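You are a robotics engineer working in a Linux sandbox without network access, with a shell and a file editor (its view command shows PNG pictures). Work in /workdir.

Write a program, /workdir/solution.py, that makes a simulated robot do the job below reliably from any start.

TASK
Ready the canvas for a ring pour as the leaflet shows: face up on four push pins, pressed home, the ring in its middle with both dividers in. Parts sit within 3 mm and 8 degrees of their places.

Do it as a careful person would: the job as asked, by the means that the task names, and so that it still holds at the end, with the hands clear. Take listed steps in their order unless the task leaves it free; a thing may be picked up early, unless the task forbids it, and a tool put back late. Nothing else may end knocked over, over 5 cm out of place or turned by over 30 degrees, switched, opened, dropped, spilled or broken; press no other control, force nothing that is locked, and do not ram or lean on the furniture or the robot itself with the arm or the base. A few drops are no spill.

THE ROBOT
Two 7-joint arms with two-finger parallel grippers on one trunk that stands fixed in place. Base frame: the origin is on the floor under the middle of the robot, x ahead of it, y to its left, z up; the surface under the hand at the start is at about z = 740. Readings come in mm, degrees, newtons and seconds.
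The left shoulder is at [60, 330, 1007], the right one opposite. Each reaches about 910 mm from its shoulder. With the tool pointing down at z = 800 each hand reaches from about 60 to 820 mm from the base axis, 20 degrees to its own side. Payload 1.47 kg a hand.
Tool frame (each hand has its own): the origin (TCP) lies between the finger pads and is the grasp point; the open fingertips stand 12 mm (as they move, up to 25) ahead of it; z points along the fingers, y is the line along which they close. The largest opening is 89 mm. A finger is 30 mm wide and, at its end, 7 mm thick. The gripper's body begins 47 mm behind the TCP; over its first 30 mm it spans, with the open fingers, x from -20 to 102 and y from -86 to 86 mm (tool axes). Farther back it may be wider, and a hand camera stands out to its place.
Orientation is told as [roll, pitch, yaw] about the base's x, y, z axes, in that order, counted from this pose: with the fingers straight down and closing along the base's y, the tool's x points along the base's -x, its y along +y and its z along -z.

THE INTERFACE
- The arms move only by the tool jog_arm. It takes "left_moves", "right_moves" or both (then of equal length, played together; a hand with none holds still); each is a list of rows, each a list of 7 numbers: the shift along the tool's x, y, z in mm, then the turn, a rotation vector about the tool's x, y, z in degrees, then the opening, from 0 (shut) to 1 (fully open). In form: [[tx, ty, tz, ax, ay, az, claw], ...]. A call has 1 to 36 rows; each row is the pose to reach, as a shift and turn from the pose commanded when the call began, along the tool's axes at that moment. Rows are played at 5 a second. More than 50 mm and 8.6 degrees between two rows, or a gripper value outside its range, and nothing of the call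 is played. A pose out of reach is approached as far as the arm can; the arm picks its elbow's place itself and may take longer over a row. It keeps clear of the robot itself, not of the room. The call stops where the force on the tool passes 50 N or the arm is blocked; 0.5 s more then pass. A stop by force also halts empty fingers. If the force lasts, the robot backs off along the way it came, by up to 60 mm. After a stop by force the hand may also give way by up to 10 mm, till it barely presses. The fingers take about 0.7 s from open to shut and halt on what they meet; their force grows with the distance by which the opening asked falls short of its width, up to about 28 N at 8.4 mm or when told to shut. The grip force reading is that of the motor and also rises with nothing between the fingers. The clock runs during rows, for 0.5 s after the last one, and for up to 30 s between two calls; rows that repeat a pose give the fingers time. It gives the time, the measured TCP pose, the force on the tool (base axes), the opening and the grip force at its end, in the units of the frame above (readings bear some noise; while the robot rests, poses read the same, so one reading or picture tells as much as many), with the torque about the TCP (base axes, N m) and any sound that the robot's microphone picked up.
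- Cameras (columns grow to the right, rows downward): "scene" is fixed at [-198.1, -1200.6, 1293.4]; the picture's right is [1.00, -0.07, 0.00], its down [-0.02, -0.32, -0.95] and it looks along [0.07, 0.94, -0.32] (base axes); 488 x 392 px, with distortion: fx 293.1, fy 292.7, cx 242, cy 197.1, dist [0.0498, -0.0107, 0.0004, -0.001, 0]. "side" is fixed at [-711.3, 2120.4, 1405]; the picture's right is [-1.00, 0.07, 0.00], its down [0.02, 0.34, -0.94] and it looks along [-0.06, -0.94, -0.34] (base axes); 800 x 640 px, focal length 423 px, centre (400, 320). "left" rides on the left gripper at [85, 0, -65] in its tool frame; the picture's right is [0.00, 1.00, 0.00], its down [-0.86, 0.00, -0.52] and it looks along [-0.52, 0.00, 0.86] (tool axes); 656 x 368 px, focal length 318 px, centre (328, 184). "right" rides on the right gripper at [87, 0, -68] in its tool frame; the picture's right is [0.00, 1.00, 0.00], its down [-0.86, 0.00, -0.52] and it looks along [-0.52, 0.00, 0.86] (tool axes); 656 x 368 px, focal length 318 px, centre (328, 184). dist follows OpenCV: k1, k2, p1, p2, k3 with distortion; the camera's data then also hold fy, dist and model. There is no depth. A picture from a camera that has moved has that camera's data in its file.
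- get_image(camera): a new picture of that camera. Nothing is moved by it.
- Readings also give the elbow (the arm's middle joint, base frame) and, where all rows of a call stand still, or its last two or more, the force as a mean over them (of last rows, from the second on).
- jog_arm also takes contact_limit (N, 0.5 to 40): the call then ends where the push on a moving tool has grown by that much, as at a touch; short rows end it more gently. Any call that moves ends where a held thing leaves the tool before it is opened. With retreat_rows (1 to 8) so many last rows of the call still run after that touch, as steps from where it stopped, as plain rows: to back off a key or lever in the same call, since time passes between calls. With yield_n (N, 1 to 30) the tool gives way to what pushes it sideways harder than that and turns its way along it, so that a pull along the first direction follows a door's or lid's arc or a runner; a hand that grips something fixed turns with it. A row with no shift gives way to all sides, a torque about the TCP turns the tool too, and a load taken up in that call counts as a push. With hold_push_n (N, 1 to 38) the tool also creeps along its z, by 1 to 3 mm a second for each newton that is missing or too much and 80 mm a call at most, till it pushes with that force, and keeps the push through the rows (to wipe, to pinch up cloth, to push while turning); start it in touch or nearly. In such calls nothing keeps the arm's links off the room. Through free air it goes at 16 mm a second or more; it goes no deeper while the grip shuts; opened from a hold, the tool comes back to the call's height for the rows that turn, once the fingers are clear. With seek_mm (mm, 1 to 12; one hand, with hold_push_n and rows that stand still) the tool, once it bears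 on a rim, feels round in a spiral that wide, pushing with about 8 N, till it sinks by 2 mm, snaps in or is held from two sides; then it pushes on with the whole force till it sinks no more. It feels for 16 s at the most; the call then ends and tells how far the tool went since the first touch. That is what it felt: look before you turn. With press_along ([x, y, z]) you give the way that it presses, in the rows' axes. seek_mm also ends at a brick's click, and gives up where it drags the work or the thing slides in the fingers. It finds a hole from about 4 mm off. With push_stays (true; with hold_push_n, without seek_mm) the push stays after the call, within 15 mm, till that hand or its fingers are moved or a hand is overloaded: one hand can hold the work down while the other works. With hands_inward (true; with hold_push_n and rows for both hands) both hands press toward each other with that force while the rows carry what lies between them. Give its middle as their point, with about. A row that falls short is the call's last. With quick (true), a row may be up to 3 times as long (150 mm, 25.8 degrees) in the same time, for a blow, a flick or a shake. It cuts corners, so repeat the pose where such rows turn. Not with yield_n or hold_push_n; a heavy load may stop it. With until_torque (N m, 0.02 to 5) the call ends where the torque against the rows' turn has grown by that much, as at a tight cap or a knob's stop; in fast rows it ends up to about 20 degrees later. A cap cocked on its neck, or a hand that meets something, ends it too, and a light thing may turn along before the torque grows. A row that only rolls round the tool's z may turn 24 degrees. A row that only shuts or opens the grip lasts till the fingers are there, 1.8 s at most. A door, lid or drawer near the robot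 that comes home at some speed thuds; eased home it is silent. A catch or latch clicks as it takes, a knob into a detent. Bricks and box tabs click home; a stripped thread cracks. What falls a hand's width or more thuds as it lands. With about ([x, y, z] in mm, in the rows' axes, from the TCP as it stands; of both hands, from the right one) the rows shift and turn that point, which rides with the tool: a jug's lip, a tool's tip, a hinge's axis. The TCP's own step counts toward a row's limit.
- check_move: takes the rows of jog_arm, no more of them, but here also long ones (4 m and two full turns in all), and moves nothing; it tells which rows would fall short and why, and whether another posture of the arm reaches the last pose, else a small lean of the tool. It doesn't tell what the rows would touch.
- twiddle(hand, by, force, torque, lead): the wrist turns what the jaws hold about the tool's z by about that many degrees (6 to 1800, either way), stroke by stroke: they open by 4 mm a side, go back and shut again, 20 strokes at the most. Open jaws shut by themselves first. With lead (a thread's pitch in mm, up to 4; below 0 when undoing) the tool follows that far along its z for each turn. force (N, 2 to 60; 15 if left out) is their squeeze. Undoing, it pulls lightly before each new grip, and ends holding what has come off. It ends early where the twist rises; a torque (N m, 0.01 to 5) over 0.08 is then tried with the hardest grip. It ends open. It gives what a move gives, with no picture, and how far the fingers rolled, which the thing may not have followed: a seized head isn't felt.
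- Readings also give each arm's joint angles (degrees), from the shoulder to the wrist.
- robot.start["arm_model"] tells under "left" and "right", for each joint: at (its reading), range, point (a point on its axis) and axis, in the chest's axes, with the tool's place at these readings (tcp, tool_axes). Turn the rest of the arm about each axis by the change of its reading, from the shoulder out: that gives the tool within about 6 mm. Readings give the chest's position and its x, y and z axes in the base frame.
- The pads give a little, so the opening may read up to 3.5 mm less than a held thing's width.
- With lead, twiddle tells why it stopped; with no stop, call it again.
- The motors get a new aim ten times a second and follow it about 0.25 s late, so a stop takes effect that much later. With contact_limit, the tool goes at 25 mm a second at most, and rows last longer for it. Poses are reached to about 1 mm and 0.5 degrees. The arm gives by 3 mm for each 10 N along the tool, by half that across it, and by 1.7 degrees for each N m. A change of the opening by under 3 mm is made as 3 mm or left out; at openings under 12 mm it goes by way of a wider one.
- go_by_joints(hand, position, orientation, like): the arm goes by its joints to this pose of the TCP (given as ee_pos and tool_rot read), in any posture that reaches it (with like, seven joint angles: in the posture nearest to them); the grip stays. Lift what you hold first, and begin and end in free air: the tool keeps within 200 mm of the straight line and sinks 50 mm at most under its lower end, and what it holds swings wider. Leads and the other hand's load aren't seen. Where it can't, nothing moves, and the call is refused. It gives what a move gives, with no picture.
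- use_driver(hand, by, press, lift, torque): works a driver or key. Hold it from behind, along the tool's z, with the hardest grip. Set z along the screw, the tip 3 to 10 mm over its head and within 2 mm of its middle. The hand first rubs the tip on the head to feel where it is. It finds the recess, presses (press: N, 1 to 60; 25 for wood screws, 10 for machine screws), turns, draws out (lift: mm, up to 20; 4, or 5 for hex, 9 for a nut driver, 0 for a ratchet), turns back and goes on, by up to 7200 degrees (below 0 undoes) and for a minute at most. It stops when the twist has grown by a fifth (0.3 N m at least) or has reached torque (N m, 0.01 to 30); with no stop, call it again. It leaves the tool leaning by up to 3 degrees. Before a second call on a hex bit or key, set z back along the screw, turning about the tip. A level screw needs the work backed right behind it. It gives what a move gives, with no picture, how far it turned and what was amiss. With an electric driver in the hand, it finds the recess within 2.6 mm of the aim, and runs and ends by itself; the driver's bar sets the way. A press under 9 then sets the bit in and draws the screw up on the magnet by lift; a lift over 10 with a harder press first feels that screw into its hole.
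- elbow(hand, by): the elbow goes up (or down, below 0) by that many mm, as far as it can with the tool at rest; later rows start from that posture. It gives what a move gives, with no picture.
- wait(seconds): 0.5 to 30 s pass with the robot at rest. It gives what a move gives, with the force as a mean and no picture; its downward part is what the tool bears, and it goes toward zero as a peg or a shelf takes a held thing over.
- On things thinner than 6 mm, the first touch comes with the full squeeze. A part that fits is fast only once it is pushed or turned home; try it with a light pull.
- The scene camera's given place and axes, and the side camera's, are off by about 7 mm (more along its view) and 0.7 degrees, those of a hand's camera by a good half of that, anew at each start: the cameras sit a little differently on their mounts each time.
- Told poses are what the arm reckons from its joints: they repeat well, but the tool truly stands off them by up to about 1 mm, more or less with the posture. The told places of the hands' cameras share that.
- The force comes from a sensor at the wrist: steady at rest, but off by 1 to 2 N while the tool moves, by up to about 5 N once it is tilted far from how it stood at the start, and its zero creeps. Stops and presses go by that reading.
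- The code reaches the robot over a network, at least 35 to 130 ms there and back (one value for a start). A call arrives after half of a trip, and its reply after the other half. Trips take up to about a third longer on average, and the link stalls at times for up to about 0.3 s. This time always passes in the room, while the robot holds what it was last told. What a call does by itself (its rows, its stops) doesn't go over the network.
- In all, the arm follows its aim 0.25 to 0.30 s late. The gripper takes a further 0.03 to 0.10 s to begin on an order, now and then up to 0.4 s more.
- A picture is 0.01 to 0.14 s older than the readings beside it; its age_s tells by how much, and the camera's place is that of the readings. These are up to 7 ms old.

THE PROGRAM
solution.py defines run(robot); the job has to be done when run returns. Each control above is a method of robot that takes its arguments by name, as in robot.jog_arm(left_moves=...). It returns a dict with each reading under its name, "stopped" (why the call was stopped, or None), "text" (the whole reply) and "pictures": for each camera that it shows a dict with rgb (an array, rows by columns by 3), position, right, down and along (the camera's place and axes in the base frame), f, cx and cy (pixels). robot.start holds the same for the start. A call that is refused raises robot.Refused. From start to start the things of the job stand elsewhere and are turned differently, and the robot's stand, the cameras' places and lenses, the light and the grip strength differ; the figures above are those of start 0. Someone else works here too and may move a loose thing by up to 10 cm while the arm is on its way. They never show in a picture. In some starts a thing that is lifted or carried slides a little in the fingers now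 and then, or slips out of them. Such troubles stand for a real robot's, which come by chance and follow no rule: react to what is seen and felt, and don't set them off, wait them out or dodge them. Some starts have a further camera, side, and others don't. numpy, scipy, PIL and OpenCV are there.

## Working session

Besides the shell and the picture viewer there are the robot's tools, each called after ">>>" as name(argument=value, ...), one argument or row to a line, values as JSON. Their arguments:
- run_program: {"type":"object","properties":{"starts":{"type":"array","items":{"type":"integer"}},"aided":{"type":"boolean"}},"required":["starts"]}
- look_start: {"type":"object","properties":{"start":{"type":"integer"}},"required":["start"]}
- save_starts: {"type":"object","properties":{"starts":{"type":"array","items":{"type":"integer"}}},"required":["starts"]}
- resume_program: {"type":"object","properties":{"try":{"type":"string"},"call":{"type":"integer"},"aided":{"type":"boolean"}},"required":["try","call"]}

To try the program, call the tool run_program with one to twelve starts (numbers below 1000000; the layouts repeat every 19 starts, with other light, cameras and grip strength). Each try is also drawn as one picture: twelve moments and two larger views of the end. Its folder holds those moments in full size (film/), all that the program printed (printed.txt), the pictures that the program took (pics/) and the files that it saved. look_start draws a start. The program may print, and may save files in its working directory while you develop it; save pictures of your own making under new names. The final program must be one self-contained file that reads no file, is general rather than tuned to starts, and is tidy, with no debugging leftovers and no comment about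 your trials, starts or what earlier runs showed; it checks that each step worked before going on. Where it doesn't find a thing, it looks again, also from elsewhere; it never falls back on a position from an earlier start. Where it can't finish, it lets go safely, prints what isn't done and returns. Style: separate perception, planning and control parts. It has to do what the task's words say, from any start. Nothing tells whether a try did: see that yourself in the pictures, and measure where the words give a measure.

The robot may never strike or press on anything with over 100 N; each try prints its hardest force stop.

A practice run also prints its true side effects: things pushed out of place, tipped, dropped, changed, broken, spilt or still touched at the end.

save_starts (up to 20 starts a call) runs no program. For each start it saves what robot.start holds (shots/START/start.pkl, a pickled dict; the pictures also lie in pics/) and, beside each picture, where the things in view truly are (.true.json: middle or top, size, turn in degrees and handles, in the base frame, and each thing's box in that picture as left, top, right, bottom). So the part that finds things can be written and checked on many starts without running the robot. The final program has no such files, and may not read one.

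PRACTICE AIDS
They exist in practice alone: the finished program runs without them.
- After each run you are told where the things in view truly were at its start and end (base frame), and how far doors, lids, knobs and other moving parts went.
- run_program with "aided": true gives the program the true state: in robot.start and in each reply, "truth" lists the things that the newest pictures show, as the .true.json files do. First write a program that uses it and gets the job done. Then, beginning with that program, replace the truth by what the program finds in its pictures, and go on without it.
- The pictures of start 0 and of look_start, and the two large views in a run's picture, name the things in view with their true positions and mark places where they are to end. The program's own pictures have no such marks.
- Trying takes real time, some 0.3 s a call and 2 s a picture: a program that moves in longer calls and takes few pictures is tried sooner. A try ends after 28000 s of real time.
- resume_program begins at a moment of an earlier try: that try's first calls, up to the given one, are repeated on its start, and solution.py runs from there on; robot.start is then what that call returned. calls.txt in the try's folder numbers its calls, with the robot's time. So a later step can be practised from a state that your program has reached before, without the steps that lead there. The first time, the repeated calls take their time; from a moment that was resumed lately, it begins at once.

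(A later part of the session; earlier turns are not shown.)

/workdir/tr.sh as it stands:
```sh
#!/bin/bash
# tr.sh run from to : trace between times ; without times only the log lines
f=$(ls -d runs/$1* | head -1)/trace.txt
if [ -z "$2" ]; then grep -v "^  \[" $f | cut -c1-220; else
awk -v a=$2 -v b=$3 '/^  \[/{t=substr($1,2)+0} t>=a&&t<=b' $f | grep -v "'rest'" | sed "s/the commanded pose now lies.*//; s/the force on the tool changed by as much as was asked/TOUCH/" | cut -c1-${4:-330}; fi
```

```bash
cd /workdir; cat src/d_parts.py
```

```text
# ======================================================================================
# Perception: pins, ring and dividers
# ======================================================================================

class Body:
    """A rigid part with a pose. Its kinds tell their shape (hulls, outline) and their colour."""

    def __init__(self, centre, axes):
        self.centre, self.axes = np.array(centre, float), axes
        self.support = 0.0    # how much of its outline the last fit found

    def placed(self, centre, axes=None):
        other = copy.copy(self)
        other.centre, other.axes = np.array(centre, float), self.axes if axes is None else axes
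        return other

    def carried(self, old, new):
        """The part after the pose that it is fixed in has gone from old to new."""
        spin = new[1] @ old[1].T
        return self.placed(new[0] + spin @ (self.centre - old[0]), spin @ self.axes)

    def world(self, points):
        return self.centre + np.asarray(points) @ self.axes.T

    def circle(self, radius, height, count):
        angles = np.linspace(0, 2 * np.pi, count, endpoint=False)
        return self.world(np.column_stack([radius * np.cos(angles), radius * np.sin(angles), np.full(count, height)]))

    @property
    def middle(self):
        points = np.concatenate(self.hulls())
        return (points.min(0) + points.max(0)) / 2

    def edges(self, view, reach):
        """The points of the outline that no finger covers or backs, and the edges found for them."""
        points, tangents, outwards = self.outline(view.position)
        found, normals, good = find_edges(view, -self.colour(view), points, tangents, outwards, reach, 0.05)
        found = colour_step(view, found, normals)
        free = ~view.on_finger(np.where(good[:, None], found, view.project(points)) + 2.5 * normals)
        return points[free], found[free], normals[free], good[free]

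    def fit(self, views, reaches=(5, 3, 2, 2), firm=()):
        """The part fitted to its outline in the views. firm: the shifts (0-2) and turns (3-5) that are known."""
        weights = np.array([2.0 if k in firm else 0.04 for k in range(6)])
        x = np.zeros(6)

        def moved(x):
            return self.placed(self.world(x[:3]), self.axes @ Rotation.from_rotvec(x[3:], degrees=True).as_matrix())

        for reach in reaches:
            begin = moved(x)
            edges = [begin.edges(view, reach) for view in views]

            def misfit(x):
                trial = moved(x)
                return np.concatenate([
                    edge_misfit(view, trial.world((points - begin.centre) @ begin.axes), found, normals)[good]
                    for view, (points, found, normals, good) in zip(views, edges)])

            def cost(x):
                errors = misfit(x)
                return np.r_[np.sign(errors) * 0.7 * np.sqrt(np.log1p((errors / 0.7) ** 2)), weights * x]

            x = least_squares(cost, x, max_nfev=15).x
        fitted = moved(x)
        looked = max(20 * len(views), sum(len(edge[3]) for edge in edges))
        fitted.support = np.sum(np.exp(-(misfit(x) / 0.8) ** 2)) / looked
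        return fitted

    def match(self, view, reach, colour=None):
        """Slides the part across the view by up to reach mm, onto its colour. Gives (score, part)."""
        colour = self.colour(view) if colour is None else colour
        middle = self.middle
        spot, scale = view.project(middle), view.scale(middle)
        size = min(int(1.2 * np.abs(view.project(np.concatenate(self.hulls())) - spot).max()) + 4, 200)
        reach, corner = int(reach * scale) + 1, np.round(np.clip(spot, -3000, 3000)).astype(int) - size
        body = view.cover(self.hulls(), (2 * size + 1,) * 2, corner).astype(np.float32)
        halo = cv2.dilate(body, np.ones((2 * (size // 8) + 3,) * 2)) - body
        shift = np.float32([[1, 0, reach - corner[0]], [0, 1, reach - corner[1]]])
        window = cv2.warpAffine(colour.astype(np.float32), shift, (2 * (size + reach) + 1,) * 2)
        score = cv2.matchTemplate(window, (body - 0.7 * halo) / max(body.sum(), 1), cv2.TM_CCORR)
        i, j = np.unravel_index(np.argmax(score), score.shape)
        found = view.position + view.rays(spot + [j - reach, i - reach]) * view.focal / scale
        return float(score[i, j]), self.placed(self.centre + found - middle)

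    def triangulate(self, views, reach, firm=()):
        """The pose of the part, which is within reach of this one, from two or more views."""
        normal, target = 0.01 * np.eye(3), 0.01 * self.middle
        for view in views:
            middle = self.match(view, reach)[1].middle
            ray = unit(middle - view.position)
            across = np.eye(3) - np.outer(ray, ray)
            normal, target = normal + across, target + across @ middle
        found = self.placed(self.centre + np.linalg.solve(normal, target) - self.middle)
        return max((guess.fit(views, firm=firm) for guess in (self, found)), key=lambda part: part.support)


class Pin(Body):
    """A push pin, from the middle of its wide flange; its z is the way that the needle points."""

    ON_FLOOR = (0, 4)

    @classmethod
    def lying(cls, middle, yaw, floor):
        flange = middle - (PIN_HEAD + PIN_SEAT) / 2 * heading(yaw)
        return cls(at_height(flange, floor + PIN_RADIUS), frame(heading(yaw) + 0.08 * EZ, EZ))

    @classmethod
    def seated(cls, hole):
        return cls(hole + PIN_SEAT * EZ, frame(-EZ, EX))

    @property
    def axis(self):
        return self.axes[:, 2]

    @property
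    def middle(self):
        return self.along((PIN_HEAD + PIN_SEAT) / 2)

    def along(self, distance):
        return self.centre + distance * self.axis

    def hulls(self):
        rims = [self.circle(radius, height, 20) for height, radius in PIN_PROFILE]
        return [np.concatenate(pair) for pair in zip(rims, rims[1:])]

    def surface(self):
        return np.concatenate(self.hulls() + [[self.along(h) for h in np.linspace(PIN_SEAT, PIN_TIP, 5)]])

    def outline(self, eye):
        """Points of the body's outline as seen from eye, with tangents and outward directions."""
        spokes = self.circle(1.0, 0.0, 40) - self.centre
        points, tangents, cores = [], [], []
        for k, core in ((0, 0), (1, 0), (4, 4), (5, 4)):
            points.append(self.along(PIN_PROFILE[k, 0]) + PIN_PROFILE[k, 1] * spokes)
            tangents.append(np.cross(self.axis, spokes))
            cores.append(np.tile(self.along(PIN_PROFILE[core:core + 2, 0].mean()), (len(spokes), 1)))
        beside = unit(np.cross(self.axis, self.centre - eye))
        for k, count in ((0, 2), (2, 7), (4, 2)):
            for h in np.linspace(PIN_PROFILE[k, 0], PIN_PROFILE[k + 1, 0], count + 2)[1:-1]:
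                points.append(self.along(h) + np.interp(h, *PIN_PROFILE.T) * np.array([beside, -beside]))
                tangents.append([self.axis] * 2)
                cores.append([self.along(h)] * 2)
        points, tangents, cores = (np.concatenate(part) for part in (points, tangents, cores))
        rays = (points - eye) / np.linalg.norm(points - eye, axis=1, keepdims=True)
        outwards = np.cross(rays, tangents)
        strength = np.linalg.norm(outwards, axis=1)
        outwards *= (np.sign(np.sum(outwards * (points - cores), 1)) / (strength + 1e-9))[:, None]
        probes = (points + 0.15 * outwards - self.centre)[:, None] + rays[:, None] * np.arange(-28, 28, 0.4)[:, None]
        heights = probes @ self.axis
        radii = np.sqrt(np.maximum(np.sum(probes ** 2, -1) - heights ** 2, 0))
        free = ~np.any(radii < np.interp(heights, *PIN_PROFILE.T, left=-1, right=-1), axis=1) & (strength > 0.4)
        return points[free], tangents[free], outwards[free]

    @staticmethod
    def colour(view):
        return np.clip((view.red + 0.6 * view.blue - 0.02) / 0.45, 0, 1)


class Ring(Body):
    """The pouring ring, from the middle of its top; its z is up and its x points at a groove."""

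    UPRIGHT = (3, 4)

    @classmethod
    def standing(cls, place, floor, yaw=0.0):
        return cls(at_height(place, floor + RING_HEIGHT), turn(EZ, yaw))

    def hulls(self):
        return [np.concatenate([self.circle(RING_RADIUS, height, 24) for height in (0, -RING_HEIGHT)])]

    def surface(self):
        return np.concatenate([self.circle(RING_RADIUS, height, 48) for height in np.linspace(0, -RING_HEIGHT, 5)])

    def outline(self, eye):
        outwards = self.circle(1.0, 0.0, 60) - self.centre
        points = self.centre + RING_RADIUS * outwards
        near = np.sum((eye - points) * outwards, 1) > 0
        points[near] -= RING_HEIGHT * self.axes[:, 2]
        return points, np.cross(self.axes[:, 2], outwards), outwards

    @staticmethod
    def colour(view):
        shade = np.log((cv2.GaussianBlur(view.grey, (0, 0), 0.7) + 8) / (np.percentile(view.grey, 70) + 8))
        return np.clip(-0.3 - 1.6 * shade, 0, 1) * (np.abs(view.red) < 0.3)

    def with_grooves(self, views):
        """The ring turned to its grooves, whose ribs show as pairs of bright lines. Gives (contrast, ring)."""
        yaws = np.arange(-45, 45, 0.5)
        ribs = np.array([[r, side * RIB_HALF, 0.0] for r in np.linspace(*RIB_SPAN, 6) for side in (-1, 1)])
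        ribs = np.concatenate([ribs @ turn(EZ, 90 * k).T for k in range(4)])
        points = np.array([self.world(ribs @ turn(EZ, yaw).T) for yaw in yaws])
        score = np.zeros(len(yaws))
        for view in views:
            shade = np.log(view.grey + 8)
            ridges = cv2.GaussianBlur(shade, (0, 0), 0.7) - cv2.GaussianBlur(shade, (0, 0), 2.0)
            score += np.clip(sample(ridges, view.project(points)), -0.1, 0.1).mean(1)
        best = np.argmax(score)
        rivals = score[np.abs(wrap(yaws - yaws[best], 90)) > 5]
        return (score[best] - rivals.max()) / score.std(), self.placed(self.centre, self.axes @ turn(EZ, yaws[best]))


class Divider(Body):
    """A divider, from the middle of its top edge; its x runs along that edge and its z down the plate."""

    def __init__(self, name, centre, axes, bare=DIVIDER_HEIGHT):
        super().__init__(centre, axes)
        self.name, self.bare = name, bare    # bare: how far down from its top it can be seen

    def hulls(self):
        return [self.world([[x, y, z] for x in (-DIVIDER_HALF, DIVIDER_HALF) for y in (-1, 1) for z in (0, self.bare)])]

    def surface(self):
        return self.world([[x, 0, z] for x in np.linspace(-DIVIDER_HALF, DIVIDER_HALF, 14) for z in (0, 15, 30)])

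    def outline(self, eye):
        across = [x for x in np.linspace(-DIVIDER_HALF + 3, DIVIDER_HALF - 3, 16) if abs(x) > 6]
        down = np.arange(2.0, self.bare - 5, 2.5)
        rows = [([x, 0, 0], -EZ) for x in across]
        rows += [([side * DIVIDER_HALF, 0, z], side * EX) for z in down for side in (-1, 1)]
        if self.bare == DIVIDER_HEIGHT:
            rows += [([x, 0, DIVIDER_HEIGHT], EZ) for x in across]
        points, outwards = self.world([row[0] for row in rows]), np.array([row[1] for row in rows]) @ self.axes.T
        normal = self.axes[:, 1] * np.sign((eye - self.centre) @ self.axes[:, 1] + 1e-9)
        rim_shows = np.sum((eye - points) * outwards, 1) > 0
        return points + np.where(rim_shows[:, None], -normal, normal), np.cross(normal, outwards), outwards

    def colour(self, view):
        if self.name == "pink":
            return np.clip((view.red + view.blue - 0.15) / 0.35, 0, 1)
        return np.clip((-view.red - 0.5 * view.blue - 0.1) / 0.25, 0, 1)


def spot_pins(view, scene):
    """The middles of the pins in a view that aren't in the frame, roughly."""
    red, spots = Pin.colour(view), []
    count, labels = cv2.connectedComponents((red > 0.6).astype(np.uint8))
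    pinkness = ndimage.mean(view.blue - 0.2 * view.red, labels, np.arange(count))
    red[pinkness[labels] > 0] = 0
    for pin in scene.seated_pins():
        red[cv2.dilate(view.cover(pin.hulls(), red.shape), np.ones((5, 5))) > 0] = 0
    for _ in range(12):
        depth = cv2.distanceTransform((red > 0.6).astype(np.uint8), cv2.DIST_L2, 3)
        if depth.max() < 2.5:
            break
        pixel = np.array(np.unravel_index(np.argmax(depth), depth.shape)[::-1], float)
        floor = scene.floor(view.on_level(pixel, BOARD_Z + PIN_RADIUS))
        middle = view.on_level(pixel, floor + PIN_RADIUS)
        score, pin = max((Pin.lying(middle, yaw, floor).match(view, 12, red) for yaw in range(0, 360, 30)),
                         key=lambda match: match[0])
        red[cv2.dilate(view.cover(pin.hulls(), red.shape), np.ones((3, 3))) > 0] = 0
        cv2.circle(red, tuple(int(v) for v in pixel), 2, 0, -1)
        if score > 0.55 and scene.board.within(middle, BOARD_HALF + 120):
            spots.append(view.on_level(view.project(pin.middle), floor + PIN_RADIUS))
    return spots


def measure_loose_pin(views, middle, floor):
    """The pose of the pin that the first view shows at about that place."""
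    matches = sorted((Pin.lying(middle, yaw, floor).match(views[0], 6) for yaw in range(0, 360, 15)),
                     key=lambda match: -match[0])
    best = matches[0][1]
    other_way = next(pin for _, pin in matches if pin.axis @ best.axis < -0.7)
    guesses = [Pin.lying(views[0].on_level(views[0].project(pin.middle), floor + PIN_RADIUS), bearing(pin.axis), floor)
               .fit(views[:1], (5, 3), Pin.ON_FLOOR) for pin in (best, other_way)]
    guesses.append(Pin(at_height(middle, floor - PIN_HEAD), np.eye(3)))
    return max((pin.triangulate(views, 10) for pin in guesses), key=lambda pin: pin.support)


def spot_ring(view, surface, half):
    """A ring that stands on a level surface of that half size, roughly. Gives (score, ring)."""
    step, dark = 2.0, Ring.colour(view).astype(np.float32)
    dark[cv2.dilate(view.cover(view.fingers, dark.shape), np.ones((15, 15))) > 0] = 0
    plans = [view.plan(dark, surface.centre + rise * EZ, np.max(half) + 40, step) for rise in (RING_HEIGHT, 23, 3)]
    footprint, places = np.min([plan for plan, _ in plans], axis=0), plans[0][1][20:-20, 20:-20]
    radius = step * np.hypot(*np.mgrid[-20:21, -20:21])
    wall, halo = (radius > 20) & (radius < RING_RADIUS - 1), (radius > RING_RADIUS + 3) & (radius < 40)
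    score = cv2.matchTemplate(footprint, np.float32(wall / wall.sum() - halo / halo.sum()), cv2.TM_CCORR)
    score[np.any(np.abs(surface.local(places)[..., :2]) > half, axis=-1)] = 0
    i, j = np.unravel_index(np.argmax(score), score.shape)
    return float(score[i, j]), Ring.standing(places[i, j], surface.centre[2])


def spot_divider(view, name, board):
    """A divider that stands on the board, roughly, or None."""
    plate = Divider(name, board.centre, frame(-EZ, board.axes[:, 0]), DIVIDER_HEIGHT - STAND_HEIGHT)
    count, labels, stats, middles = cv2.connectedComponentsWithStats((plate.colour(view) > 0.6).astype(np.uint8))
    pinkness = ndimage.mean(view.blue - 0.2 * view.red, labels, np.arange(count))
    found = []
    for label in range(1, count):
        place = view.on_level(middles[label], BOARD_Z + DIVIDER_HEIGHT - plate.bare / 2)
        if stats[label, cv2.CC_STAT_AREA] > 25 and pinkness[label] > 0 and board.within(place, BOARD_HALF):
            guess = plate.placed(at_height(place, BOARD_Z + DIVIDER_HEIGHT)).match(view, 15)[1]
            top = view.on_level(view.project(guess.centre), BOARD_Z + DIVIDER_HEIGHT)
            found.append(plate.placed(top).fit([view], (4, 2), firm=(2, 3, 4)))
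    return max((plate for plate in found if plate.support > 0.3), key=lambda plate: plate.support, default=None)


class Scene:
    """What is known of the things on the board."""

    CORNERS = ((1, 1), (-1, 1), (1, -1), (-1, -1))

    def __init__(self, canvas, block):
        self.canvas, self.block = canvas, block
        self.board = Square(block.point(0, -BLOCK_ON_BOARD, -BLOCK_HEIGHT), canvas.yaw)
        self.face_up = False
        self.filled = []     # the corners of the frame that have their pin
        self.loose = []      # the other pins
        self.ring = None
        self.dividers = {}
        self.stands = []

    def hole(self, corner):
        return self.canvas.point(corner[0] * HOLE_HALF, corner[1] * HOLE_HALF)

    def seated_pins(self):
        return [] if self.face_up else [Pin.seated(self.hole(corner)) for corner in self.filled]

    def floor(self, place):
        """The level on which a thing lies at that place."""
        if self.canvas.within(place, WELL_HALF) and not self.face_up:
            return BOARD_Z + CLOTH
        for square, half in [(self.canvas, CANVAS_HALF), (self.block, BLOCK_HALF), (self.board, BOARD_HALF)]:
            if square.within(place, half):
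                return square.centre[2]
        return TABLE_Z

    def obstacles(self, but=()):
        """Points on all that a hand may hit; the space beyond the board, where the leaflet leans, counts too."""
        y, z = np.meshgrid(np.arange(-400, 401, 12.0), np.arange(0, 271, 12.0))
        beyond = np.stack([BOARD_HALF[0] + 12 + 0.45 * z, y, z], -1).reshape(-1, 3)
        clouds = [self.board.centre + beyond @ self.board.axes.T, self.block.top(BLOCK_HALF)]
        clouds += [stand.top(STAND_HALF) for stand in self.stands]
        if self.canvas not in but:
            clouds.append(self.canvas.top(CANVAS_HALF, -1.0 if self.face_up else WELL_HALF - 3))
        parts = [*self.loose, *self.seated_pins(), *self.dividers.values(), self.ring]
        return np.concatenate(clouds + [part.surface() for part in parts if part is not None and part not in but])
```

```bash
cd /workdir; cat src/e_kin.py src/f_plan.py
```

```text
# ======================================================================================
# Planning: the arms' reach
# ======================================================================================

class Kinematics:
    """The joint model of one arm, for choosing motions that stay within the joints' ranges."""

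    def __init__(self, start, name):
        model = start["arm_model"][name]
        chest, axes = np.array(start["chest position"]), np.array(start["chest axes"])
        self.zero = np.array(model["at"], float)
        self.limits = np.array(model["range"], float)
        self.points = chest + np.array(model["point"]) @ axes
        self.axes = np.array([unit(a) for a in np.array(model["axis"]) @ axes])
        self.tcp = chest + np.array(model["tcp"]) @ axes
        self.tool = Rotation.from_matrix((np.array(model["tool_axes"]) @ axes).T).as_matrix()

    def forward(self, joints):
        steps = Rotation.from_rotvec(self.axes * np.radians(joints - self.zero)[:, None]).as_matrix()
        rot, shift, points, axes = np.eye(3), np.zeros(3), [], []
        for step, point, axis in zip(steps, self.points, self.axes):
            points.append(rot @ point + shift)
            axes.append(rot @ axis)
            shift = shift + rot @ (point - step @ point)
            rot = rot @ step
        return rot @ self.tcp + shift, rot @ self.tool, np.array(points), np.array(axes)

    def solve(self, position, axes, joints):
        """Joint angles near the given ones for a pose, and whether they reach it."""
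        joints = np.array(joints, float)
        for _ in range(25):
            tcp, tool, points, joint_axes = self.forward(joints)
            error = np.r_[(position - tcp) / 300, np.radians(rotvec(axes @ tool.T))]
            if np.linalg.norm(error) < 1e-3:
                return joints, True
            jacobian = np.r_[np.cross(joint_axes, tcp - points).T / 300, joint_axes.T]
            step = jacobian.T @ np.linalg.solve(jacobian @ jacobian.T + 1e-4 * np.eye(6), error)
            joints += np.degrees(step * min(1.0, 0.3 / np.abs(step).max()))
        return joints, False

    def margin(self, joints):
        return min((joints - self.limits[:, 0]).min(), (self.limits[:, 1] - joints).min())

    def follow(self, poses, joints):
        """The joints at the end of a path, and their least distance from a limit on the way."""
        least = np.inf
        for position, axes in poses:
            joints, reached = self.solve(position, axes, joints)
            least = min(least, self.margin(joints) if reached else -360.0)
        return joints, least

    def natural(self, position, axes):
        """The elbow-up posture for a pose, or None where there is none."""
        shoulder = self.points[0]
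        swing = bearing(position - shoulder) * self.axes[0][2]
        seed = np.array([swing, 5.0, 0.0, 120.0, 0.0, 55.0, 0.0])
        begin = self.forward(seed)[:2]
        joints, least = self.follow(path_between(begin, (position, axes), 8), seed)
        joints[6] = wrap(joints[6])
        return joints if least > -360 else None

    def room(self, position, axes):
        """How many degrees the elbow-up posture for a pose keeps from the joints' limits."""
        joints = self.natural(position, axes)
        return -360.0 if joints is None else self.margin(joints)


def path_between(begin, end, count, laps=0, ease=False):
    """Poses from begin to end: straight, the tool's z swung the short way, with extra laps about it."""
    (p0, r0), (p1, r1) = begin, end
    swing, twist = swing_and_twist(r0, r1)
    shares = np.arange(1, count + 1) / count
    if ease:
        shares = shares - 0.6 * np.sin(2 * np.pi * shares) / (2 * np.pi)
    return [(p0 + (p1 - p0) * s,
             Rotation.from_rotvec(swing * s, degrees=True).as_matrix() @ r0 @ turn(EZ, (twist + 360 * laps) * s))
            for s in shares]


def swing_and_twist(r0, r1):
    normal = np.cross(r0[:, 2], r1[:, 2])
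    size = np.linalg.norm(normal)
    swing = normal / max(size, 1e-9) * np.degrees(np.arctan2(size, r0[:, 2] @ r1[:, 2]))
    rest = (Rotation.from_rotvec(swing, degrees=True).as_matrix() @ r0).T @ r1
    return swing, np.degrees(np.arctan2(rest[1, 0], rest[0, 0]))


# ======================================================================================
# Planning: views and grips
# ======================================================================================

def finger_reach(opening):
    """How far the fingertips stand ahead of the TCP."""
    return float(np.interp(opening, *FINGER_REACH))


def gripper_boxes(opening):
    """The gripper as boxes in the tool frame, each by two opposite corners; the fingers come first."""
    inner, tip = opening / 2, finger_reach(opening)
    finger = np.array([[[-PAD_HALF, inner, tip - 38], [PAD_HALF, inner + 7, tip]],
                       [[-8, inner, tip - 50], [8, inner + 12, tip - 9]],
                       [[-16, inner, -47], [16, inner + 30, tip - 35]],
                       [[-20, inner, -75], [20, min(inner + 51, 86), -28]]])
    rest = [[[-37, -52, -220], [37, 52, -47]], [[20, -25, -110], [110, 25, -55]]]
    return np.concatenate([finger, np.sort(finger * [1, -1, 1], axis=1), rest])


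def box_corners(pose, boxes):
    return [pose[0] + np.stack(np.meshgrid(*box.T), -1).reshape(-1, 3) @ pose[1].T for box in boxes]


def clearance(pose, opening, points):
    """The least distance between the gripper and the points."""
    local = (points - pose[0]) @ pose[1]
    local = local[np.abs(local).max(1) < 260][:, None]
    boxes = gripper_boxes(opening)
    outside = np.maximum(np.maximum(boxes[:, 0] - local, local - boxes[:, 1]), 0)
    return float(np.linalg.norm(outside, axis=-1).min(initial=100.0))


def camera_pose(target, distance, axes):
    """The tool pose at which the hand's camera looks straight at the target."""
    return np.asarray(target) - axes @ (CAMERA_PLACE + distance * CAMERA_SIGHT), axes


def plan_views(kinematics, scene, target, distance, pitch, count=2):
    """Poses from which to look at a place from well apart directions."""
    points, options = scene.obstacles(), []
    for yaw in range(0, 360, 30):
        for lean, farther in ((pitch, 0), (pitch - 15, 15), (pitch - 15, 70)):
            pose = camera_pose(target, distance + farther, tool_axes(yaw, lean))
            room = kinematics.room(*pose)
            if room > 6 and clearance(pose, FULL_OPENING, points) > 12:
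                options.append((min(room, 25) - farther / 3 - abs(yaw - 180) / 30, yaw, pose))
                break
    chosen = []
    for _, yaw, pose in sorted(options, key=lambda option: -option[0]):
        if len(chosen) < count and all(abs(wrap(yaw - other)) >= 90 for other, _ in chosen):
            chosen.append((yaw, pose))
    if len(chosen) < count:
        raise Miss("there is no room to look")
    return [pose for _, pose in chosen]


@dataclass
class Grip:
    """A grip from above: where the hand goes with what opening, and the width that it then meets."""

    pose: tuple
    opening: float
    width: float
    cost: float = 0.0


def best_grip(grips, kinematics, points, least=1.5):
    """The cheapest of the grips that keep clear of the points and are in reach, or None."""
    rated = []
    for grip in grips:
        clear = min(clearance(grip.pose, opening, points) for opening in (grip.opening, grip.width))
        if clear >= least:
            rated.append((grip.cost - min(clear, 5.0), grip))
    for _, grip in sorted(rated, key=lambda entry: entry[0]):
        if kinematics.room(*grip.pose) > 6:
            return grip
    return None


def grip_height(pin, opening):
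    """The TCP's height at which the fingertips stay just above what the pin lies on."""
    return min(hull[:, 2].min() for hull in pin.hulls()[3:]) + 2.0 + finger_reach(opening)


def passing_grips(pin):
    """Grips on the wide flange that leave the head standing out, on the side away from the camera."""
    if abs(pin.axis[2] - 0.08) > 0.15:
        return []
    way = level(pin.axis)
    return [Grip((at_height(pin.centre + (PAD_HALF - inside) * way, grip_height(pin, 2 * PIN_RADIUS)), frame(-EZ, way)),
                 opening, 2 * PIN_RADIUS, 0.4 * abs(inside - 5) + 0.2 * (30 - opening))
            for inside in (5.0, 7.0, 9.0) for opening in (30.0, 27.0, 24.0)]


def shifting_grips(pin):
    """Any grips by which a pin can be taken out of a tight spot: by its sides, or from tip to head."""
    if abs(pin.axis[2]) > 0.8:
        height = pin.middle[2] - 4 + finger_reach(2 * PIN_RADIUS)
        return [Grip((at_height(pin.centre, height), tool_axes(yaw)), 30.0, 2 * PIN_RADIUS) for yaw in range(0, 360, 30)]
    grips, height, length = [], grip_height(pin, 2 * PIN_RADIUS), PIN_TIP - PIN_HEAD
    for way in (level(pin.axis), -level(pin.axis)):
        for skew in (0, -15, 15):
            axes = frame(-EZ, turn(EZ, skew) @ way)
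            grips += [Grip((at_height(pin.along(along), height), axes), opening, 2 * PIN_RADIUS,
                           0.1 * abs(along + 6) + 0.1 * abs(skew) + 0.2 * (32 - opening))
                      for along in (-28, -22, -12, -6, 0, 6, 11) for opening in (32.0, 28.0, 24.0 + abs(skew) / 4)]
        across = np.cross(EZ, way)
        grips += [Grip((at_height(pin.along((PIN_TIP + PIN_HEAD) / 2) + aside * across, height), frame(-EZ, across)),
                       length + spare, length, 3.0 + 0.1 * abs(aside) + 0.2 * (10 - spare))
                  for aside in (-11, -8, 0, 8, 11) for spare in (10.0, 5.0)]
    return grips


def free_place(scene, near, but=()):
    """A place on the board that is well clear of everything, near the given one."""
    places = scene.board.top(BOARD_HALF - 45)[::7]
    distances = cKDTree(scene.obstacles(but)[:, :2]).query(places[:, :2])[0]
    distances[[scene.canvas.within(place, CANVAS_HALF) for place in places]] = 0
    return places[np.argmax(np.minimum(distances, 55) - 0.03 * gap(places, near))]
```

```bash
cd /workdir; cat src/g_arm.py src/z_trace.py src/h_job.py
```

```text
# ======================================================================================
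# Control: an arm
# ======================================================================================

class Arm:
    """One arm: moves to poses given in the base frame, and keeps its latest readings."""

    MAX_ROWS = 36
    HOME = (np.zeros(3), np.eye(3))

    def __init__(self, robot, name):
        self.robot, self.name = robot, name
        self.side = 1.0 if name == "left" else -1.0
        self.kinematics = Kinematics(robot.start, name)
        self.reply = robot.start
        self.mount = Mount()
        self.offset = np.zeros(3)    # where this arm reckons things to be, less where they are
        self.load = None             # the part in the fingers, in the tool frame
        self.opening = min(self.width, FULL_OPENING)
        self.resync()

    def reading(self, key):
        return np.array(self.reply[f"{self.name}_{key}"], float)

    @property
    def position(self):
        return self.reading("ee_pos") - self.offset

    @property
    def axes(self):
        roll, pitch, yaw = self.reading("tool_rot")
        return tool_axes(yaw, pitch, roll)

    @property
    def pose(self):
        return self.position, self.axes

    @property
    def joints(self):
        return self.reading("joint angles")

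    @property
    def force(self):
        return self.reading("ft_force")

    @property
    def width(self):
        return float(self.reading("grip_width"))

    @property
    def held(self):
        return self.load.carried(self.HOME, self.pose)

    def take(self, part):
        self.load = part.carried(self.pose, self.HOME)

    def pose_for(self, centre, axes):
        """The tool pose that gives the held part this pose."""
        tool = axes @ self.load.axes.T
        return centre - tool @ self.load.centre, tool

    def resync(self):
        """Counts further moves from where the tool is, which takes out what it lags behind its aim."""
        self.aim = self.pose

    def play(self, poses, **options):
        """Runs through poses, one a row; a third entry of a pose is its opening. Tells if it was stopped."""
        while poses:
            origin, axes = self.aim
            rows = []
            for pose in poses[:self.MAX_ROWS]:
                spin = rotvec(axes.T @ pose[1])
                if np.linalg.norm(spin) > 150:
                    break
                if len(pose) > 2:
                    self.opening = pose[2]
                claw = float(np.clip(self.opening / FULL_OPENING, 0, 1))
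                rows.append([float(v) for v in (*(axes.T @ (pose[0] - origin)), *spin, claw)])
            self.reply = self.robot.jog_arm(**{f"{self.name}_moves": rows}, **options)
            trace(self, rows, options)
            if self.reply["stopped"]:
                self.resync()
                return True
            self.aim, poses = tuple(poses[len(rows) - 1][:2]), poses[len(rows):]
        return False

    def route(self, position, axes, speed, spin):
        """The rows to a pose, turning the wrist the way round that its range allows."""
        goal = (np.asarray(position, float), axes)
        swing, twist = swing_and_twist(self.aim[1], axes)
        laps = 0
        if np.linalg.norm(swing) + abs(twist) > 5:
            ends = {n: self.kinematics.follow(path_between(self.aim, goal, 12, n), self.joints)[0][6]
                    for n in (0, -int(np.sign(twist)))}
            laps = min(ends, key=lambda n: abs(ends[n]))
        angle = np.hypot(np.linalg.norm(swing), twist + 360 * laps)
        seconds = max(np.linalg.norm(goal[0] - self.aim[0]) / speed, angle / spin)
        return path_between(self.aim, goal, max(1, int(np.ceil(seconds * 5))), laps, ease=True)

    def move(self, position, axes=None, opening=None, speed=145.0, spin=25.0):
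        """A move through free air; speed in mm/s, spin in degrees/s."""
        if opening is not None:
            self.opening = opening
        if self.play(self.route(position, self.aim[1] if axes is None else axes, speed, spin)):
            raise Miss(f"the {self.name} hand was stopped on its way")
        if np.linalg.norm(self.position - self.aim[0]) > 8 or np.linalg.norm(rotvec(self.axes.T @ self.aim[1])) > 4:
            self.resync()
            raise Miss(f"the {self.name} hand didn't reach its aim")

    def shift(self, by, **options):
        self.move(self.aim[0] + by, **options)

    def rise(self, z=TRAVEL_Z, speed=100.0):
        if self.aim[0][2] < z - 3:
            self.move(at_height(self.aim[0], z), speed=speed)

    def travel(self, position, axes, height=TRAVEL_Z, **options):
        """Goes up to a safe height, across, and down to a pose."""
        self.rise(height)
        if position[2] < height - 3:
            self.move(at_height(position, height), axes, **options)
        self.move(position, axes, **options)

    def approach(self, position, axes, way, stages=(14.0, 6.0, 0.0)):
        """Comes up to a pose along a direction in stages, each of which makes good the last one's error."""
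        for distance in stages:
            self.resync()
            self.move(position - distance * way, axes, speed=60.0)
        self.resync()

    def touch(self, by, limit, speed=10.0):
        """Goes along a shift until the push has grown by limit. Tells whether it touched."""
        count = max(1, int(np.ceil(np.linalg.norm(by) / speed * 5)))
        return self.play(path_between(self.aim, (self.aim[0] + by, self.aim[1]), count), contact_limit=limit)

    def press(self, force, seconds):
        """Pushes along the tool with that force."""
        self.play([self.aim] * int(seconds * 5), hold_push_n=force)
        self.resync()

    def grip(self, opening):
        """Opens or shuts the fingers, and gives their width."""
        self.opening = opening
        self.play([self.aim] * 4)
        return self.width

    def grips(self, width):
        return self.opening < width - 1 and width - 5.0 < self.width < width + 2.0

    def release(self, opening):
        self.load = None
        self.grip(opening)

    def rest(self, seconds=0.5):
        """Waits, and gives the mean force on the tool."""
        self.reply = self.robot.wait(seconds=seconds)
        trace(self, [], {"rest": seconds})
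        return self.force

    def unwind(self, position, axes):
        """Goes to a high pose in the elbow-up posture, whatever posture the arm has now."""
        like = self.kinematics.natural(position, axes)
        if like is None or np.abs(self.kinematics.follow(path_between(self.aim, (position, axes), 12), self.joints)[0] - like).max() < 35:
            return self.move(position, axes)
        self.rise(position[2] - 60)
        angles = Rotation.from_matrix(axes @ TOOL_DOWN).as_euler("xyz", degrees=True)
        try:
            self.reply = self.robot.go_by_joints(hand=self.name, position=(position + self.offset).tolist(),
                                                 orientation=angles.tolist(), like=like.tolist())
            trace(self, [], {"unwind": np.round(like)})
            self.resync()
        except self.robot.Refused as why:
            log("refused", why)
            self.move(position, axes)

    def view(self):
        """A picture from the hand's camera, once the arm has come to rest."""
        self.rest()
        picture = self.robot.get_image(camera=self.name)["pictures"][self.name]
        return View(picture, self.mount, self.offset, box_corners(self.pose, gripper_boxes(self.width)[[0, 1, 2, 4, 5, 6]]))

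    def look(self, position, axes):
        self.move(position, axes)
        return self.view()


import pickle
np.set_printoptions(suppress=True, linewidth=200, precision=2)
_T = open('trace.txt', 'w')
def log(*a):
    print(*a, file=_T, flush=True)
def trace(arm, rows, options):
    r = arm.reply
    extra = [l for l in r['text'].split('\n') if not l.startswith(('left', 'right', 'chest', 'time_s'))]
    log(f"  [{r['time_s']:.1f}] {arm.name[0]} n{len(rows)} {options or ''} at", r[arm.name + '_ee_pos'], r[arm.name + '_tool_rot'], 'F', r[arm.name + '_ft_force'], 'T', r[arm.name + '_wrist_torque'],
          'w', r[arm.name + '_grip_width'], r[arm.name + '_grasp_force'], 'q', [int(v) for v in r[arm.name + '_joint angles']], ' | '.join(extra))
def truth(robot, name, cam='scene'):
    r = robot.get_image(camera=cam)
    for t in r.get('truth', []):
        if name in t['name']: log('   TRUTH', t['name'], t['centre'], t['yaw'], t['tilt'], t['foot_top_z'])
# ======================================================================================
# Control: the job
# ======================================================================================

class Job:
    """The steps of the leaflet, each with its checks."""

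    def __init__(self, robot):
        self.left, self.right = self.arms = Arm(robot, "left"), Arm(robot, "right")
        self.scene = None

    # ---- Looking ---------------------------------------------------------------------

    def overview(self, arm, centre, aside):
        """A picture from straight above a place to the arm's own side of centre."""
        arm.rise()
        arm.opening = FULL_OPENING
        arm.unwind(*camera_pose([max(centre[0] + 20, 440), centre[1] + arm.side * aside, BOARD_Z], 430, tool_axes(180, 31)))
        return arm.view()

    def overviews(self, arm):
        """Pictures of the board from above, from one place after another."""
        for aside in (170, 290, 50, -120):
            if aside < 100:
                self.park(self.other(arm))
            yield self.overview(arm, self.scene.board.centre, aside)

    def other(self, arm):
        return self.right if arm is self.left else self.left

    def park(self, arm, centre=None):
        centre = self.scene.board.centre if centre is None else centre
        place = np.array([380.0, centre[1] + arm.side * 430, 1060.0])
        if np.linalg.norm(arm.aim[0] - place) > 20:
            arm.rise()
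            arm.unwind(place, tool_axes(180, 10))

    def survey(self):
        """Finds the canvas, measures on it how each hand's camera sits, and finds what stands round it."""
        for arm in self.arms:
            arm.rise(1100)
        for aside in (200, 300, 120):
            score, rough = max((spot_frame(self.overview(arm, (420, 0), aside)) for arm in self.arms), key=lambda m: m[0])
            if score > 0.65:
                break
        else:
            raise Miss("the canvas wasn't found")
        own = []
        for arm in self.arms:
            self.park(self.other(arm), rough.centre)
            views = [arm.look(*camera_pose(rough.centre, 280, tool_axes(yaw * arm.side, pitch, roll * arm.side)))
                     for yaw, pitch, roll in ((40, 10, 0), (100, 0, 0), (180, 28, 0), (270, 10, 0), (180, 20, 25))]
            square, share = fit_square(views, rough, frame_edges, (9, 4, 3), [arm.mount], free_height=True)
            log("calibrated", arm.name, square.centre, square.yaw, share, arm.mount.error)
            if share < 0.5:
                raise Miss("the canvas couldn't be measured")
            arm.mount.gains = white_balance(views, square)
            own.append(square)
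        canvas = Square(at_height((own[0].centre + own[1].centre) / 2, rough.centre[2]), (own[0].yaw + own[1].yaw) / 2)
        for arm, square in zip(self.arms, own):
            arm.offset += square.centre - canvas.centre
            arm.resync()
        pickle.dump([(a.offset,a.mount.error,a.mount.gains) for a in self.arms]+[canvas.centre,canvas.yaw],open('cal.pkl','wb')) # DEBUG
        self.park(self.right, canvas.centre)
        for aside in (230, 130, 330):
            view = self.overview(self.left, canvas.centre, aside)
            score, block = spot_block(view)
            if score > 0.8:
                break
        else:
            raise Miss("the board's block wasn't found")
        self.scene = scene = Scene(canvas, fit_square([view], block, block_edges)[0])
        log("block", score, scene.block.centre, scene.block.yaw)
        for view in self.overviews(self.right):
            score, ring = spot_ring(view, scene.board, BOARD_HALF)
            log("ring", score, ring.centre)
            scene.ring = scene.ring or (ring if score > 0.45 else None)
            for name in ("pink", "teal"):
                plate = scene.dividers.get(name) or spot_divider(view, name, scene.board)
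                if plate:
                    log(name, plate.centre, plate.support)
                    scene.dividers[name] = plate
            if scene.ring and len(scene.dividers) == 2:
                break
        scene.stands = [Square(at_height(plate.centre, BOARD_Z + STAND_HEIGHT), bearing(plate.axes[:, 0]))
                        for plate in scene.dividers.values()]

    def track_frame(self, views):
        """Brings the place of the face-down canvas up to date. Tells whether the views show it."""
        scene = self.scene
        square, share = fit_square(views, scene.canvas, frame_edges, (10, 4, 3))
        if share < 0.2:
            score, rough = spot_frame(views[0])
            if score < 0.65:
                return False
            rough.yaw = scene.canvas.yaw + wrap(rough.yaw - scene.canvas.yaw, 90)
            square, share = fit_square(views, rough, frame_edges, (10, 4, 3))
        log("frame", square.centre, square.yaw, share)
        if share >= 0.2:
            scene.canvas = square
        return share >= 0.2

    def measure_held(self, arm, views):
        """Measures anew how a part sits in the fingers, in which it may have slid or turned."""
        part = arm.held
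        best = part.triangulate(views, 8)
        for angle in (-12, 12, -25, 25, -40, 40):
            if best.support > 0.6:
                break
            spin = turn(arm.axes[:, 1], angle)
            turned = part.placed(part.middle + spin @ (part.centre - part.middle), spin @ part.axes)
            best = max(best, turned.triangulate(views, 14), key=lambda fit: fit.support)
        old = arm.load
        if best.support < 0.35:
            log("held? ", best.support)
            raise Miss(f"what the {arm.name} hand holds wasn't seen")
        arm.take(best)
        log("held", arm.name, arm.load.centre, arm.load.axes[:, 2], "change", arm.load.centre - old.centre, rotvec(arm.load.axes @ old.axes.T), round(best.support, 2))

    # ---- The pins --------------------------------------------------------------------

    def find_pin(self):
        """The loose pin that lies most freely, measured from close by."""
        scene, arm = self.scene, self.left
        for view in self.overviews(arm):
            self.track_frame([view])
            spots = spot_pins(view, scene)
            if spots:
                break
        else:
            raise Miss("no loose pin was found")
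        log("spots", spots)
        scene.loose = []
        fixed = cKDTree(scene.obstacles()[:, :2])
        spot = max(spots, key=lambda a: min([fixed.query(a[:2])[0], 40] + [gap(a, b) - 12 for b in spots if b is not a]))
        return self.study_pin(spot)

    def study_pin(self, spot):
        """Measures the pin at a place, and with it its neighbours and the block."""
        scene, arm = self.scene, self.left
        self.park(self.right)
        arm.rise()
        views = [arm.look(*pose) for pose in plan_views(arm.kinematics, scene, spot, 190, 15)]
        near = sorted((place for place in spot_pins(views[0], scene) if gap(place, spot) < 75), key=lambda p: gap(p, spot))
        scene.loose = [measure_loose_pin(views, place, scene.floor(place)) for place in near]
        for pin in scene.loose: log("pin", pin.centre, pin.axis, round(pin.support, 2))
        if not near or scene.loose[0].support < 0.4:
            raise Miss("a pin is no longer where it was seen")
        block, share = fit_square(views, scene.block, block_edges, (5, 3))
        log("block", block.centre, block.yaw, share)
        if share > 0.4:
            scene.block = block
        return scene.loose[0]

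    def pick_pin(self, pin, grip):
        """Takes a pin in the left hand, after a last look from just above it."""
        arm = self.left
        position, axes = grip.pose
        arm.travel(position + 40 * EZ, axes, opening=FULL_OPENING if False else 45.0)
        view = arm.view()
        score, seen = pin.match(view, 12)
        log("last look", score, seen.centre - pin.centre)
        if score < 0.5 or np.linalg.norm(seen.centre - pin.centre) > 3.5:
            raise Miss("a pin has been moved")
        arm.opening = grip.opening
        arm.approach(position + 22 * EZ, axes, -EZ, (8.0, 0.0))
        arm.touch(position - arm.position, 4.0, speed=15.0)
        if arm.position[2] > position[2] + 5:
            raise Miss("a finger came down on something")
        arm.grip(0.0)
        if not arm.grips(grip.width) and not arm.grips(2 * PIN_PROFILE[0, 1]):
            raise Miss("the fingers missed a pin")
        arm.take(pin.placed(pin.centre - axes[:, 1] * ((pin.middle - arm.position) @ axes[:, 1]) * (grip.width < 25)))
        self.scene.loose.remove(pin)

    def lay_pin(self, arm):
        """Lays the held pin on a free part of the board, pointing away from the robot. Gives the place."""
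        scene, pin = self.scene, arm.held
        place = free_place(scene, scene.board.point(30, 230 * arm.side))
        way = level(place - arm.kinematics.points[0])
        along = pin.axis @ arm.axes
        if abs(along[2]) > 0.7:
            axes = tool_axes(bearing(way) + 180, -45)
        else:
            axes = tool_axes(bearing(way) + 180 + np.degrees(np.arctan2(along[1], along[0])))
            if arm.kinematics.room(at_height(place, TRAVEL_Z), axes) < 10:
                axes = turn(EZ, 90) @ axes
        surface = arm.load.surface() @ axes.T
        lowest = min(surface[:, 2].min(), min(box[:, 2].min() for box in box_corners((0.0, axes), gripper_boxes(arm.width))))
        position = at_height(place - surface.mean(0), place[2] - lowest)
        arm.travel(position + 10 * EZ, axes)
        arm.touch(-14 * EZ, 3.0)
        arm.shift(0.5 * EZ)
        arm.release(arm.width + 14)
        arm.rise()
        return place + PIN_RADIUS * EZ

    def fetch_pin(self):
        """Brings a pin into the left hand, head free; one in a tight spot is first laid elsewhere."""
        arm, pin = self.left, self.find_pin()
        for _ in range(3):
            points = self.scene.obstacles(but=[pin])
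            grip = best_grip(passing_grips(pin), arm.kinematics, points)
            if grip:
                log("passing grip", grip.opening, grip.cost)
                return self.pick_pin(pin, grip)
            grip = best_grip(shifting_grips(pin), arm.kinematics, points, least=0.3)
            if grip is None:
                break
            log("shifting grip", grip.opening, grip.width, grip.cost, (grip.pose[0] - pin.centre) @ pin.axes)
            self.pick_pin(pin, grip)
            pin = self.study_pin(self.lay_pin(arm))
        raise Miss("there is no room to grip a pin")

    def pass_pin(self):
        """The right hand takes the pin by its head, low over the hollow of the frame."""
        giver, taker = self.left, self.right
        slant, under = unit([0, 1, -1]), unit([0, -1, -1])
        giver.take(Pin(giver.held.centre, frame(giver.held.axis, giver.axes[:, 2])))
        giver.travel(*giver.pose_for(self.scene.canvas.point(0, 0, 75), frame(slant, under)), height=860)
        ahead = finger_reach(2 * PIN_RADIUS)
        taker.travel(giver.held.along(PIN_HEAD - ahead - 25), frame(slant, under), height=930, opening=32.0)
        self.measure_held(giver, [giver.view(), taker.view()])
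        pin = giver.held
        axes = frame(pin.axis, under)
        pads = np.concatenate(box_corners(giver.pose, gripper_boxes(giver.width)[[0, 4]]))
        depth = min(13.0, ((pads - pin.along(PIN_HEAD)) @ pin.axis).min() - 1.5)
        log("depth", depth)
        if depth < 5.0 or pin.axis @ slant < 0.8:
            raise Miss("the pin has slid in the fingers")
        taker.approach(pin.along(PIN_HEAD - ahead - 3), axes, pin.axis, (12.0, 5.0, 0.0))
        taker.touch(pin.along(PIN_HEAD - ahead + depth) - taker.position, 4.0, speed=15.0)
        taker.grip(0.0)
        if not taker.grips(2 * PIN_PROFILE[0, 1]):
            raise Miss("the right hand missed the pin's head")
        taker.take(Pin(pin.centre, frame(pin.axis, under)))
        giver.release(36.0)
        giver.shift(-50 * giver.axes[:, 2], speed=80.0)

    def insert_pin(self, corner):
        """Brings the needle into a corner's hole under both cameras' eyes, and presses the pin home."""
        scene, arm, watcher = self.scene, self.right, self.left

        def over_hole(height, aside=(0, 0)):
            return arm.pose_for(scene.hole(corner) + [*aside, height + PIN_TIP], frame(-EZ, -EY))

        watch = camera_pose(scene.hole(corner) + 25 * EZ, 215, tool_axes(-90, -38))
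        watcher.travel(*watch, opening=FULL_OPENING)
        arm.travel(*over_hole(14), height=845)
        for aside in ((0, 0), (0, 0), (2, 0), (-2, 0), (0, 2), (0, -2)):
            views = [arm.view(), watcher.view()]
            hole = scene.hole(corner)
            if not self.track_frame(views) or gap(hole, scene.hole(corner)) > 15:
                raise Miss("the canvas has been moved")
            self.measure_held(arm, views)
            arm.take(Pin(arm.held.centre, frame(arm.held.axis, arm.axes[:, 0])))
            if arm.load.axis[2] < 0.85:
                raise Miss("the pin has turned in the fingers")
            arm.approach(*over_hole(2.5, aside), -EZ, (7.0, 3.0, 0.0))
            log("tip off", arm.held.along(PIN_TIP) - scene.hole(corner))
            arm.touch(-22 * EZ, 12.0)
            depth = scene.hole(corner)[2] - arm.held.along(PIN_TIP)[2]
            log("depth", depth, arm.force)
            if depth > 2.5:
                break
            arm.move(*over_hole(14), speed=40.0)
        else:
            raise Miss("the needle didn't find its hole")
        for _ in range(3):
            arm.press(36.0, 3.0)
            log("pressed", scene.hole(corner)[2] - arm.held.along(PIN_TIP)[2], arm.force)
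        arm.release(32.0)
        scene.filled.append(corner)
        arm.shift(45 * EZ, speed=60.0)
        views = [arm.view(), watcher.view()]
        self.track_frame(views)
        pin = Pin.seated(scene.hole(corner)).triangulate(views, 8)
        log("seated", pin.along(PIN_SEAT) - scene.hole(corner), pin.axis, pin.support)
        truth(arm.robot, "pin", "right")

    def make_safe(self):
        for arm in self.arms:
            if arm.load is None:
                arm.grip(max(arm.width, min(arm.width + 12, FULL_OPENING)) if arm.opening < arm.width - 1 or arm.width < 3 else arm.width)
                arm.shift(-40 * arm.axes[:, 2], speed=60.0)
        for arm in self.arms:
            if arm.load is not None:
                self.park(self.other(arm))
                if arm.width > 8:
                    self.lay_pin(arm)
                arm.load = None

    def set_pins(self):
        scene = self.scene
        for _ in range(8):
            empty = [corner for corner in scene.CORNERS if corner not in scene.filled]
            if not empty:
                return
            try:
                self.fetch_pin()
                self.pass_pin()
                self.insert_pin(empty[0])
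            except Miss as miss:
                log("MISS", miss); print("MISS", miss)
                self.make_safe()
```

```bash
cd /workdir; ls runs; ./tr.sh 007; ls runs/007*; cat runs/007*/calls.txt | head -120
```

```text
002_start0
003_start0
004_start0
005_start0
005_start1
005_start11
005_start14
006_start0
007_start0
calibrated left [422.02 -10.12 763.95] -0.5978374431865257 0.9888888888888889 [  1.25   1.18 -12.94  -0.4   -0.33   0.44  -0.  ]
calibrated right [421.93 -11.55 764.04] 0.019950218934760934 0.9861111111111112 [ 1.25 -1.35 -3.63 -0.2   0.22 -0.11 -0.  ]
block 0.980260968208313 [402.53 219.81 758.  ] -0.5808050668795669
ring 0.5093643665313721 [ 286.2  -214.18  792.  ]
pink [ 463.01 -201.64  805.99] 0.4817504674522363
teal [ 461.85 -269.99  805.97] 0.9307526078184158
frame [420.36 -10.67 764.  ] -0.6044602436660583 0.8472222222222222
spots [array([391.55, 350.09, 755.45]), array([492.93, 267.39, 755.45]), array([488.52, 213.22, 755.45]), array([328.21, 215.73, 755.45])]
pin [390.33 339.83 754.74] [ 0.08 -0.99  0.09] 0.95
block [400.87 217.15 758.  ] -1.022326375015237 0.2013888888888889
passing grip 30.0 0.0
last look 0.9287695288658142 [0.54 0.04 0.  ]
held left [-10.31  -0.39  16.44] [ 1.   -0.04 -0.08] change [ 0.03 -0.55 -1.09] [26.94 -0.61 -4.07] 0.76
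depth 12.950213334536024
frame [422.21 -10.9  764.  ] 0.1615281910894825 0.4722222222222222
held right [-0.31  0.55 33.61] [0.01 0.01 1.  ] change [0.05 0.06 0.34] [-0.73  0.44  0.79] 0.78
tip off [-0.11  0.9   2.5 ]
depth 5.894604429843071 [ 0.  -0.4  0.5]
pressed 10.47055140065197 [-6.5 -5.1 34.8]
pressed 10.461789198658721 [-5.  -4.1 35.3]
pressed 10.555152674897272 [-3.4 -3.2 35.6]
MISS the right hand was stopped on its way
frame [427.14  -6.32 764.  ] 0.6417478478345905 0.4722222222222222
spots [array([493.38, 267.06, 755.45]), array([489.2 , 214.15, 755.45]), array([327.26, 215.95, 755.45])]
pin [495.32 259.28 754.56] [ 0.38 -0.92  0.09] 0.9
pin [479.48 207.8  755.27] [-0.8  -0.59  0.1 ] 0.86
block [401.8  220.12 758.  ] -0.5425261317563348 0.8888888888888888
passing grip 30.0 0.8
last look 0.9242753386497498 [-0.16  0.39  0.34]
held left [-8.57 -0.45 16.74] [ 1.   -0.01 -0.08] change [-0.06 -0.42 -0.92] [26.61 -0.59 -3.  ] 0.68
depth 11.687217985260036
frame [428.94  -6.19 764.  ] 1.0453444748197795 0.375
held right [ 0.93  0.63 35.51] [0.01 0.02 1.  ] change [0.49 0.95 0.86] [-1.12  0.18 -0.73] 0.78
tip off [-0.13  0.16  2.79]
depth 6.216112383611062 [-0.4  0.   0.9]
pressed 13.115303360739972 [-4.1 -5.7 35.4]
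pressed 13.21332684302888 [-3.1 -4.  36. ]
pressed 13.211586653812674 [-3.8 -4.8 37.8]
MISS the right hand didn't reach its aim
MISS the left hand didn't reach its aim
cal.pkl
calls.txt
film
film.png
pics
printed.txt
solution.py
trace.txt
1 1.1 s jog_arm
2 2.0 s jog_arm
3 8.1 s jog_arm
4 10.8 s jog_arm
5 11.9 s wait
6 12.1 s get_image
7 18.3 s jog_arm
8 21.0 s jog_arm
9 22.2 s wait
10 22.3 s get_image
11 24.9 s jog_arm
12 31.4 s jog_arm
13 32.6 s wait
14 32.8 s get_image
15 36.1 s jog_arm
16 37.2 s wait
17 37.4 s get_image
18 41.5 s jog_arm
19 42.6 s wait
20 42.8 s get_image
21 47.3 s jog_arm
22 48.4 s wait
23 48.6 s get_image
24 53.5 s jog_arm
25 54.6 s wait
26 54.7 s get_image
27 56.3 s jog_arm
28 58.6 s go_by_joints
29 65.1 s jog_arm
30 66.2 s wait
31 66.4 s get_image
32 69.7 s jog_arm
33 70.9 s wait
34 71.0 s get_image
35 75.1 s jog_arm
36 76.3 s wait
37 76.4 s get_image
38 81.0 s jog_arm
39 82.1 s wait
40 82.2 s get_image
41 87.2 s jog_arm
42 88.3 s wait
43 88.5 s get_image
44 90.1 s jog_arm
45 92.5 s go_by_joints
46 94.5 s jog_arm
47 95.7 s wait
48 95.8 s get_image
49 98.7 s jog_arm
50 99.8 s wait
51 99.9 s get_image
52 101.3 s jog_arm
53 102.5 s wait
54 102.7 s get_image
55 105.5 s jog_arm
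56 110.1 s jog_arm
57 111.4 s wait
58 111.5 s get_image
59 117.6 s jog_arm
60 120.3 s jog_arm
61 121.5 s wait
62 121.6 s get_image
63 123.3 s jog_arm
64 129.6 s jog_arm
65 132.1 s jog_arm
66 133.4 s jog_arm
67 134.5 s wait
68 134.6 s get_image
69 136.1 s jog_arm
70 137.0 s jog_arm
71 139.4 s jog_arm
72 141.1 s jog_arm
73 142.8 s jog_arm
74 148.9 s jog_arm
75 151.6 s jog_arm
76 152.5 s jog_arm
77 157.4 s jog_arm
78 158.5 s jog_arm
79 159.7 s wait
80 159.8 s get_image
81 161.0 s wait
82 161.1 s get_image
83 162.2 s jog_arm
84 163.1 s jog_arm
85 164.0 s jog_arm
86 165.9 s jog_arm
87 167.8 s jog_arm
88 169.7 s jog_arm
89 171.2 s jog_arm
90 172.0 s jog_arm
91 174.0 s jog_arm
92 174.9 s jog_arm
93 177.6 s jog_arm
94 178.7 s jog_arm
95 179.8 s wait
96 179.9 s get_image
97 181.1 s wait
98 181.2 s get_image
99 182.3 s jog_arm
100 183.2 s jog_arm
101 184.1 s jog_arm
102 186.9 s jog_arm
103 190.5 s jog_arm
104 194.2 s jog_arm
105 197.9 s jog_arm
106 200.9 s jog_arm
107 201.9 s jog_arm
108 203.4 s jog_arm
109 204.9 s jog_arm
110 206.4 s jog_arm
111 207.9 s jog_arm
112 213.2 s jog_arm
113 214.4 s wait
114 214.5 s get_image
115 215.9 s jog_arm
116 220.6 s jog_arm
117 223.2 s jog_arm
118 224.4 s wait
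119 224.5 s get_image
120 229.1 s jog_arm
```

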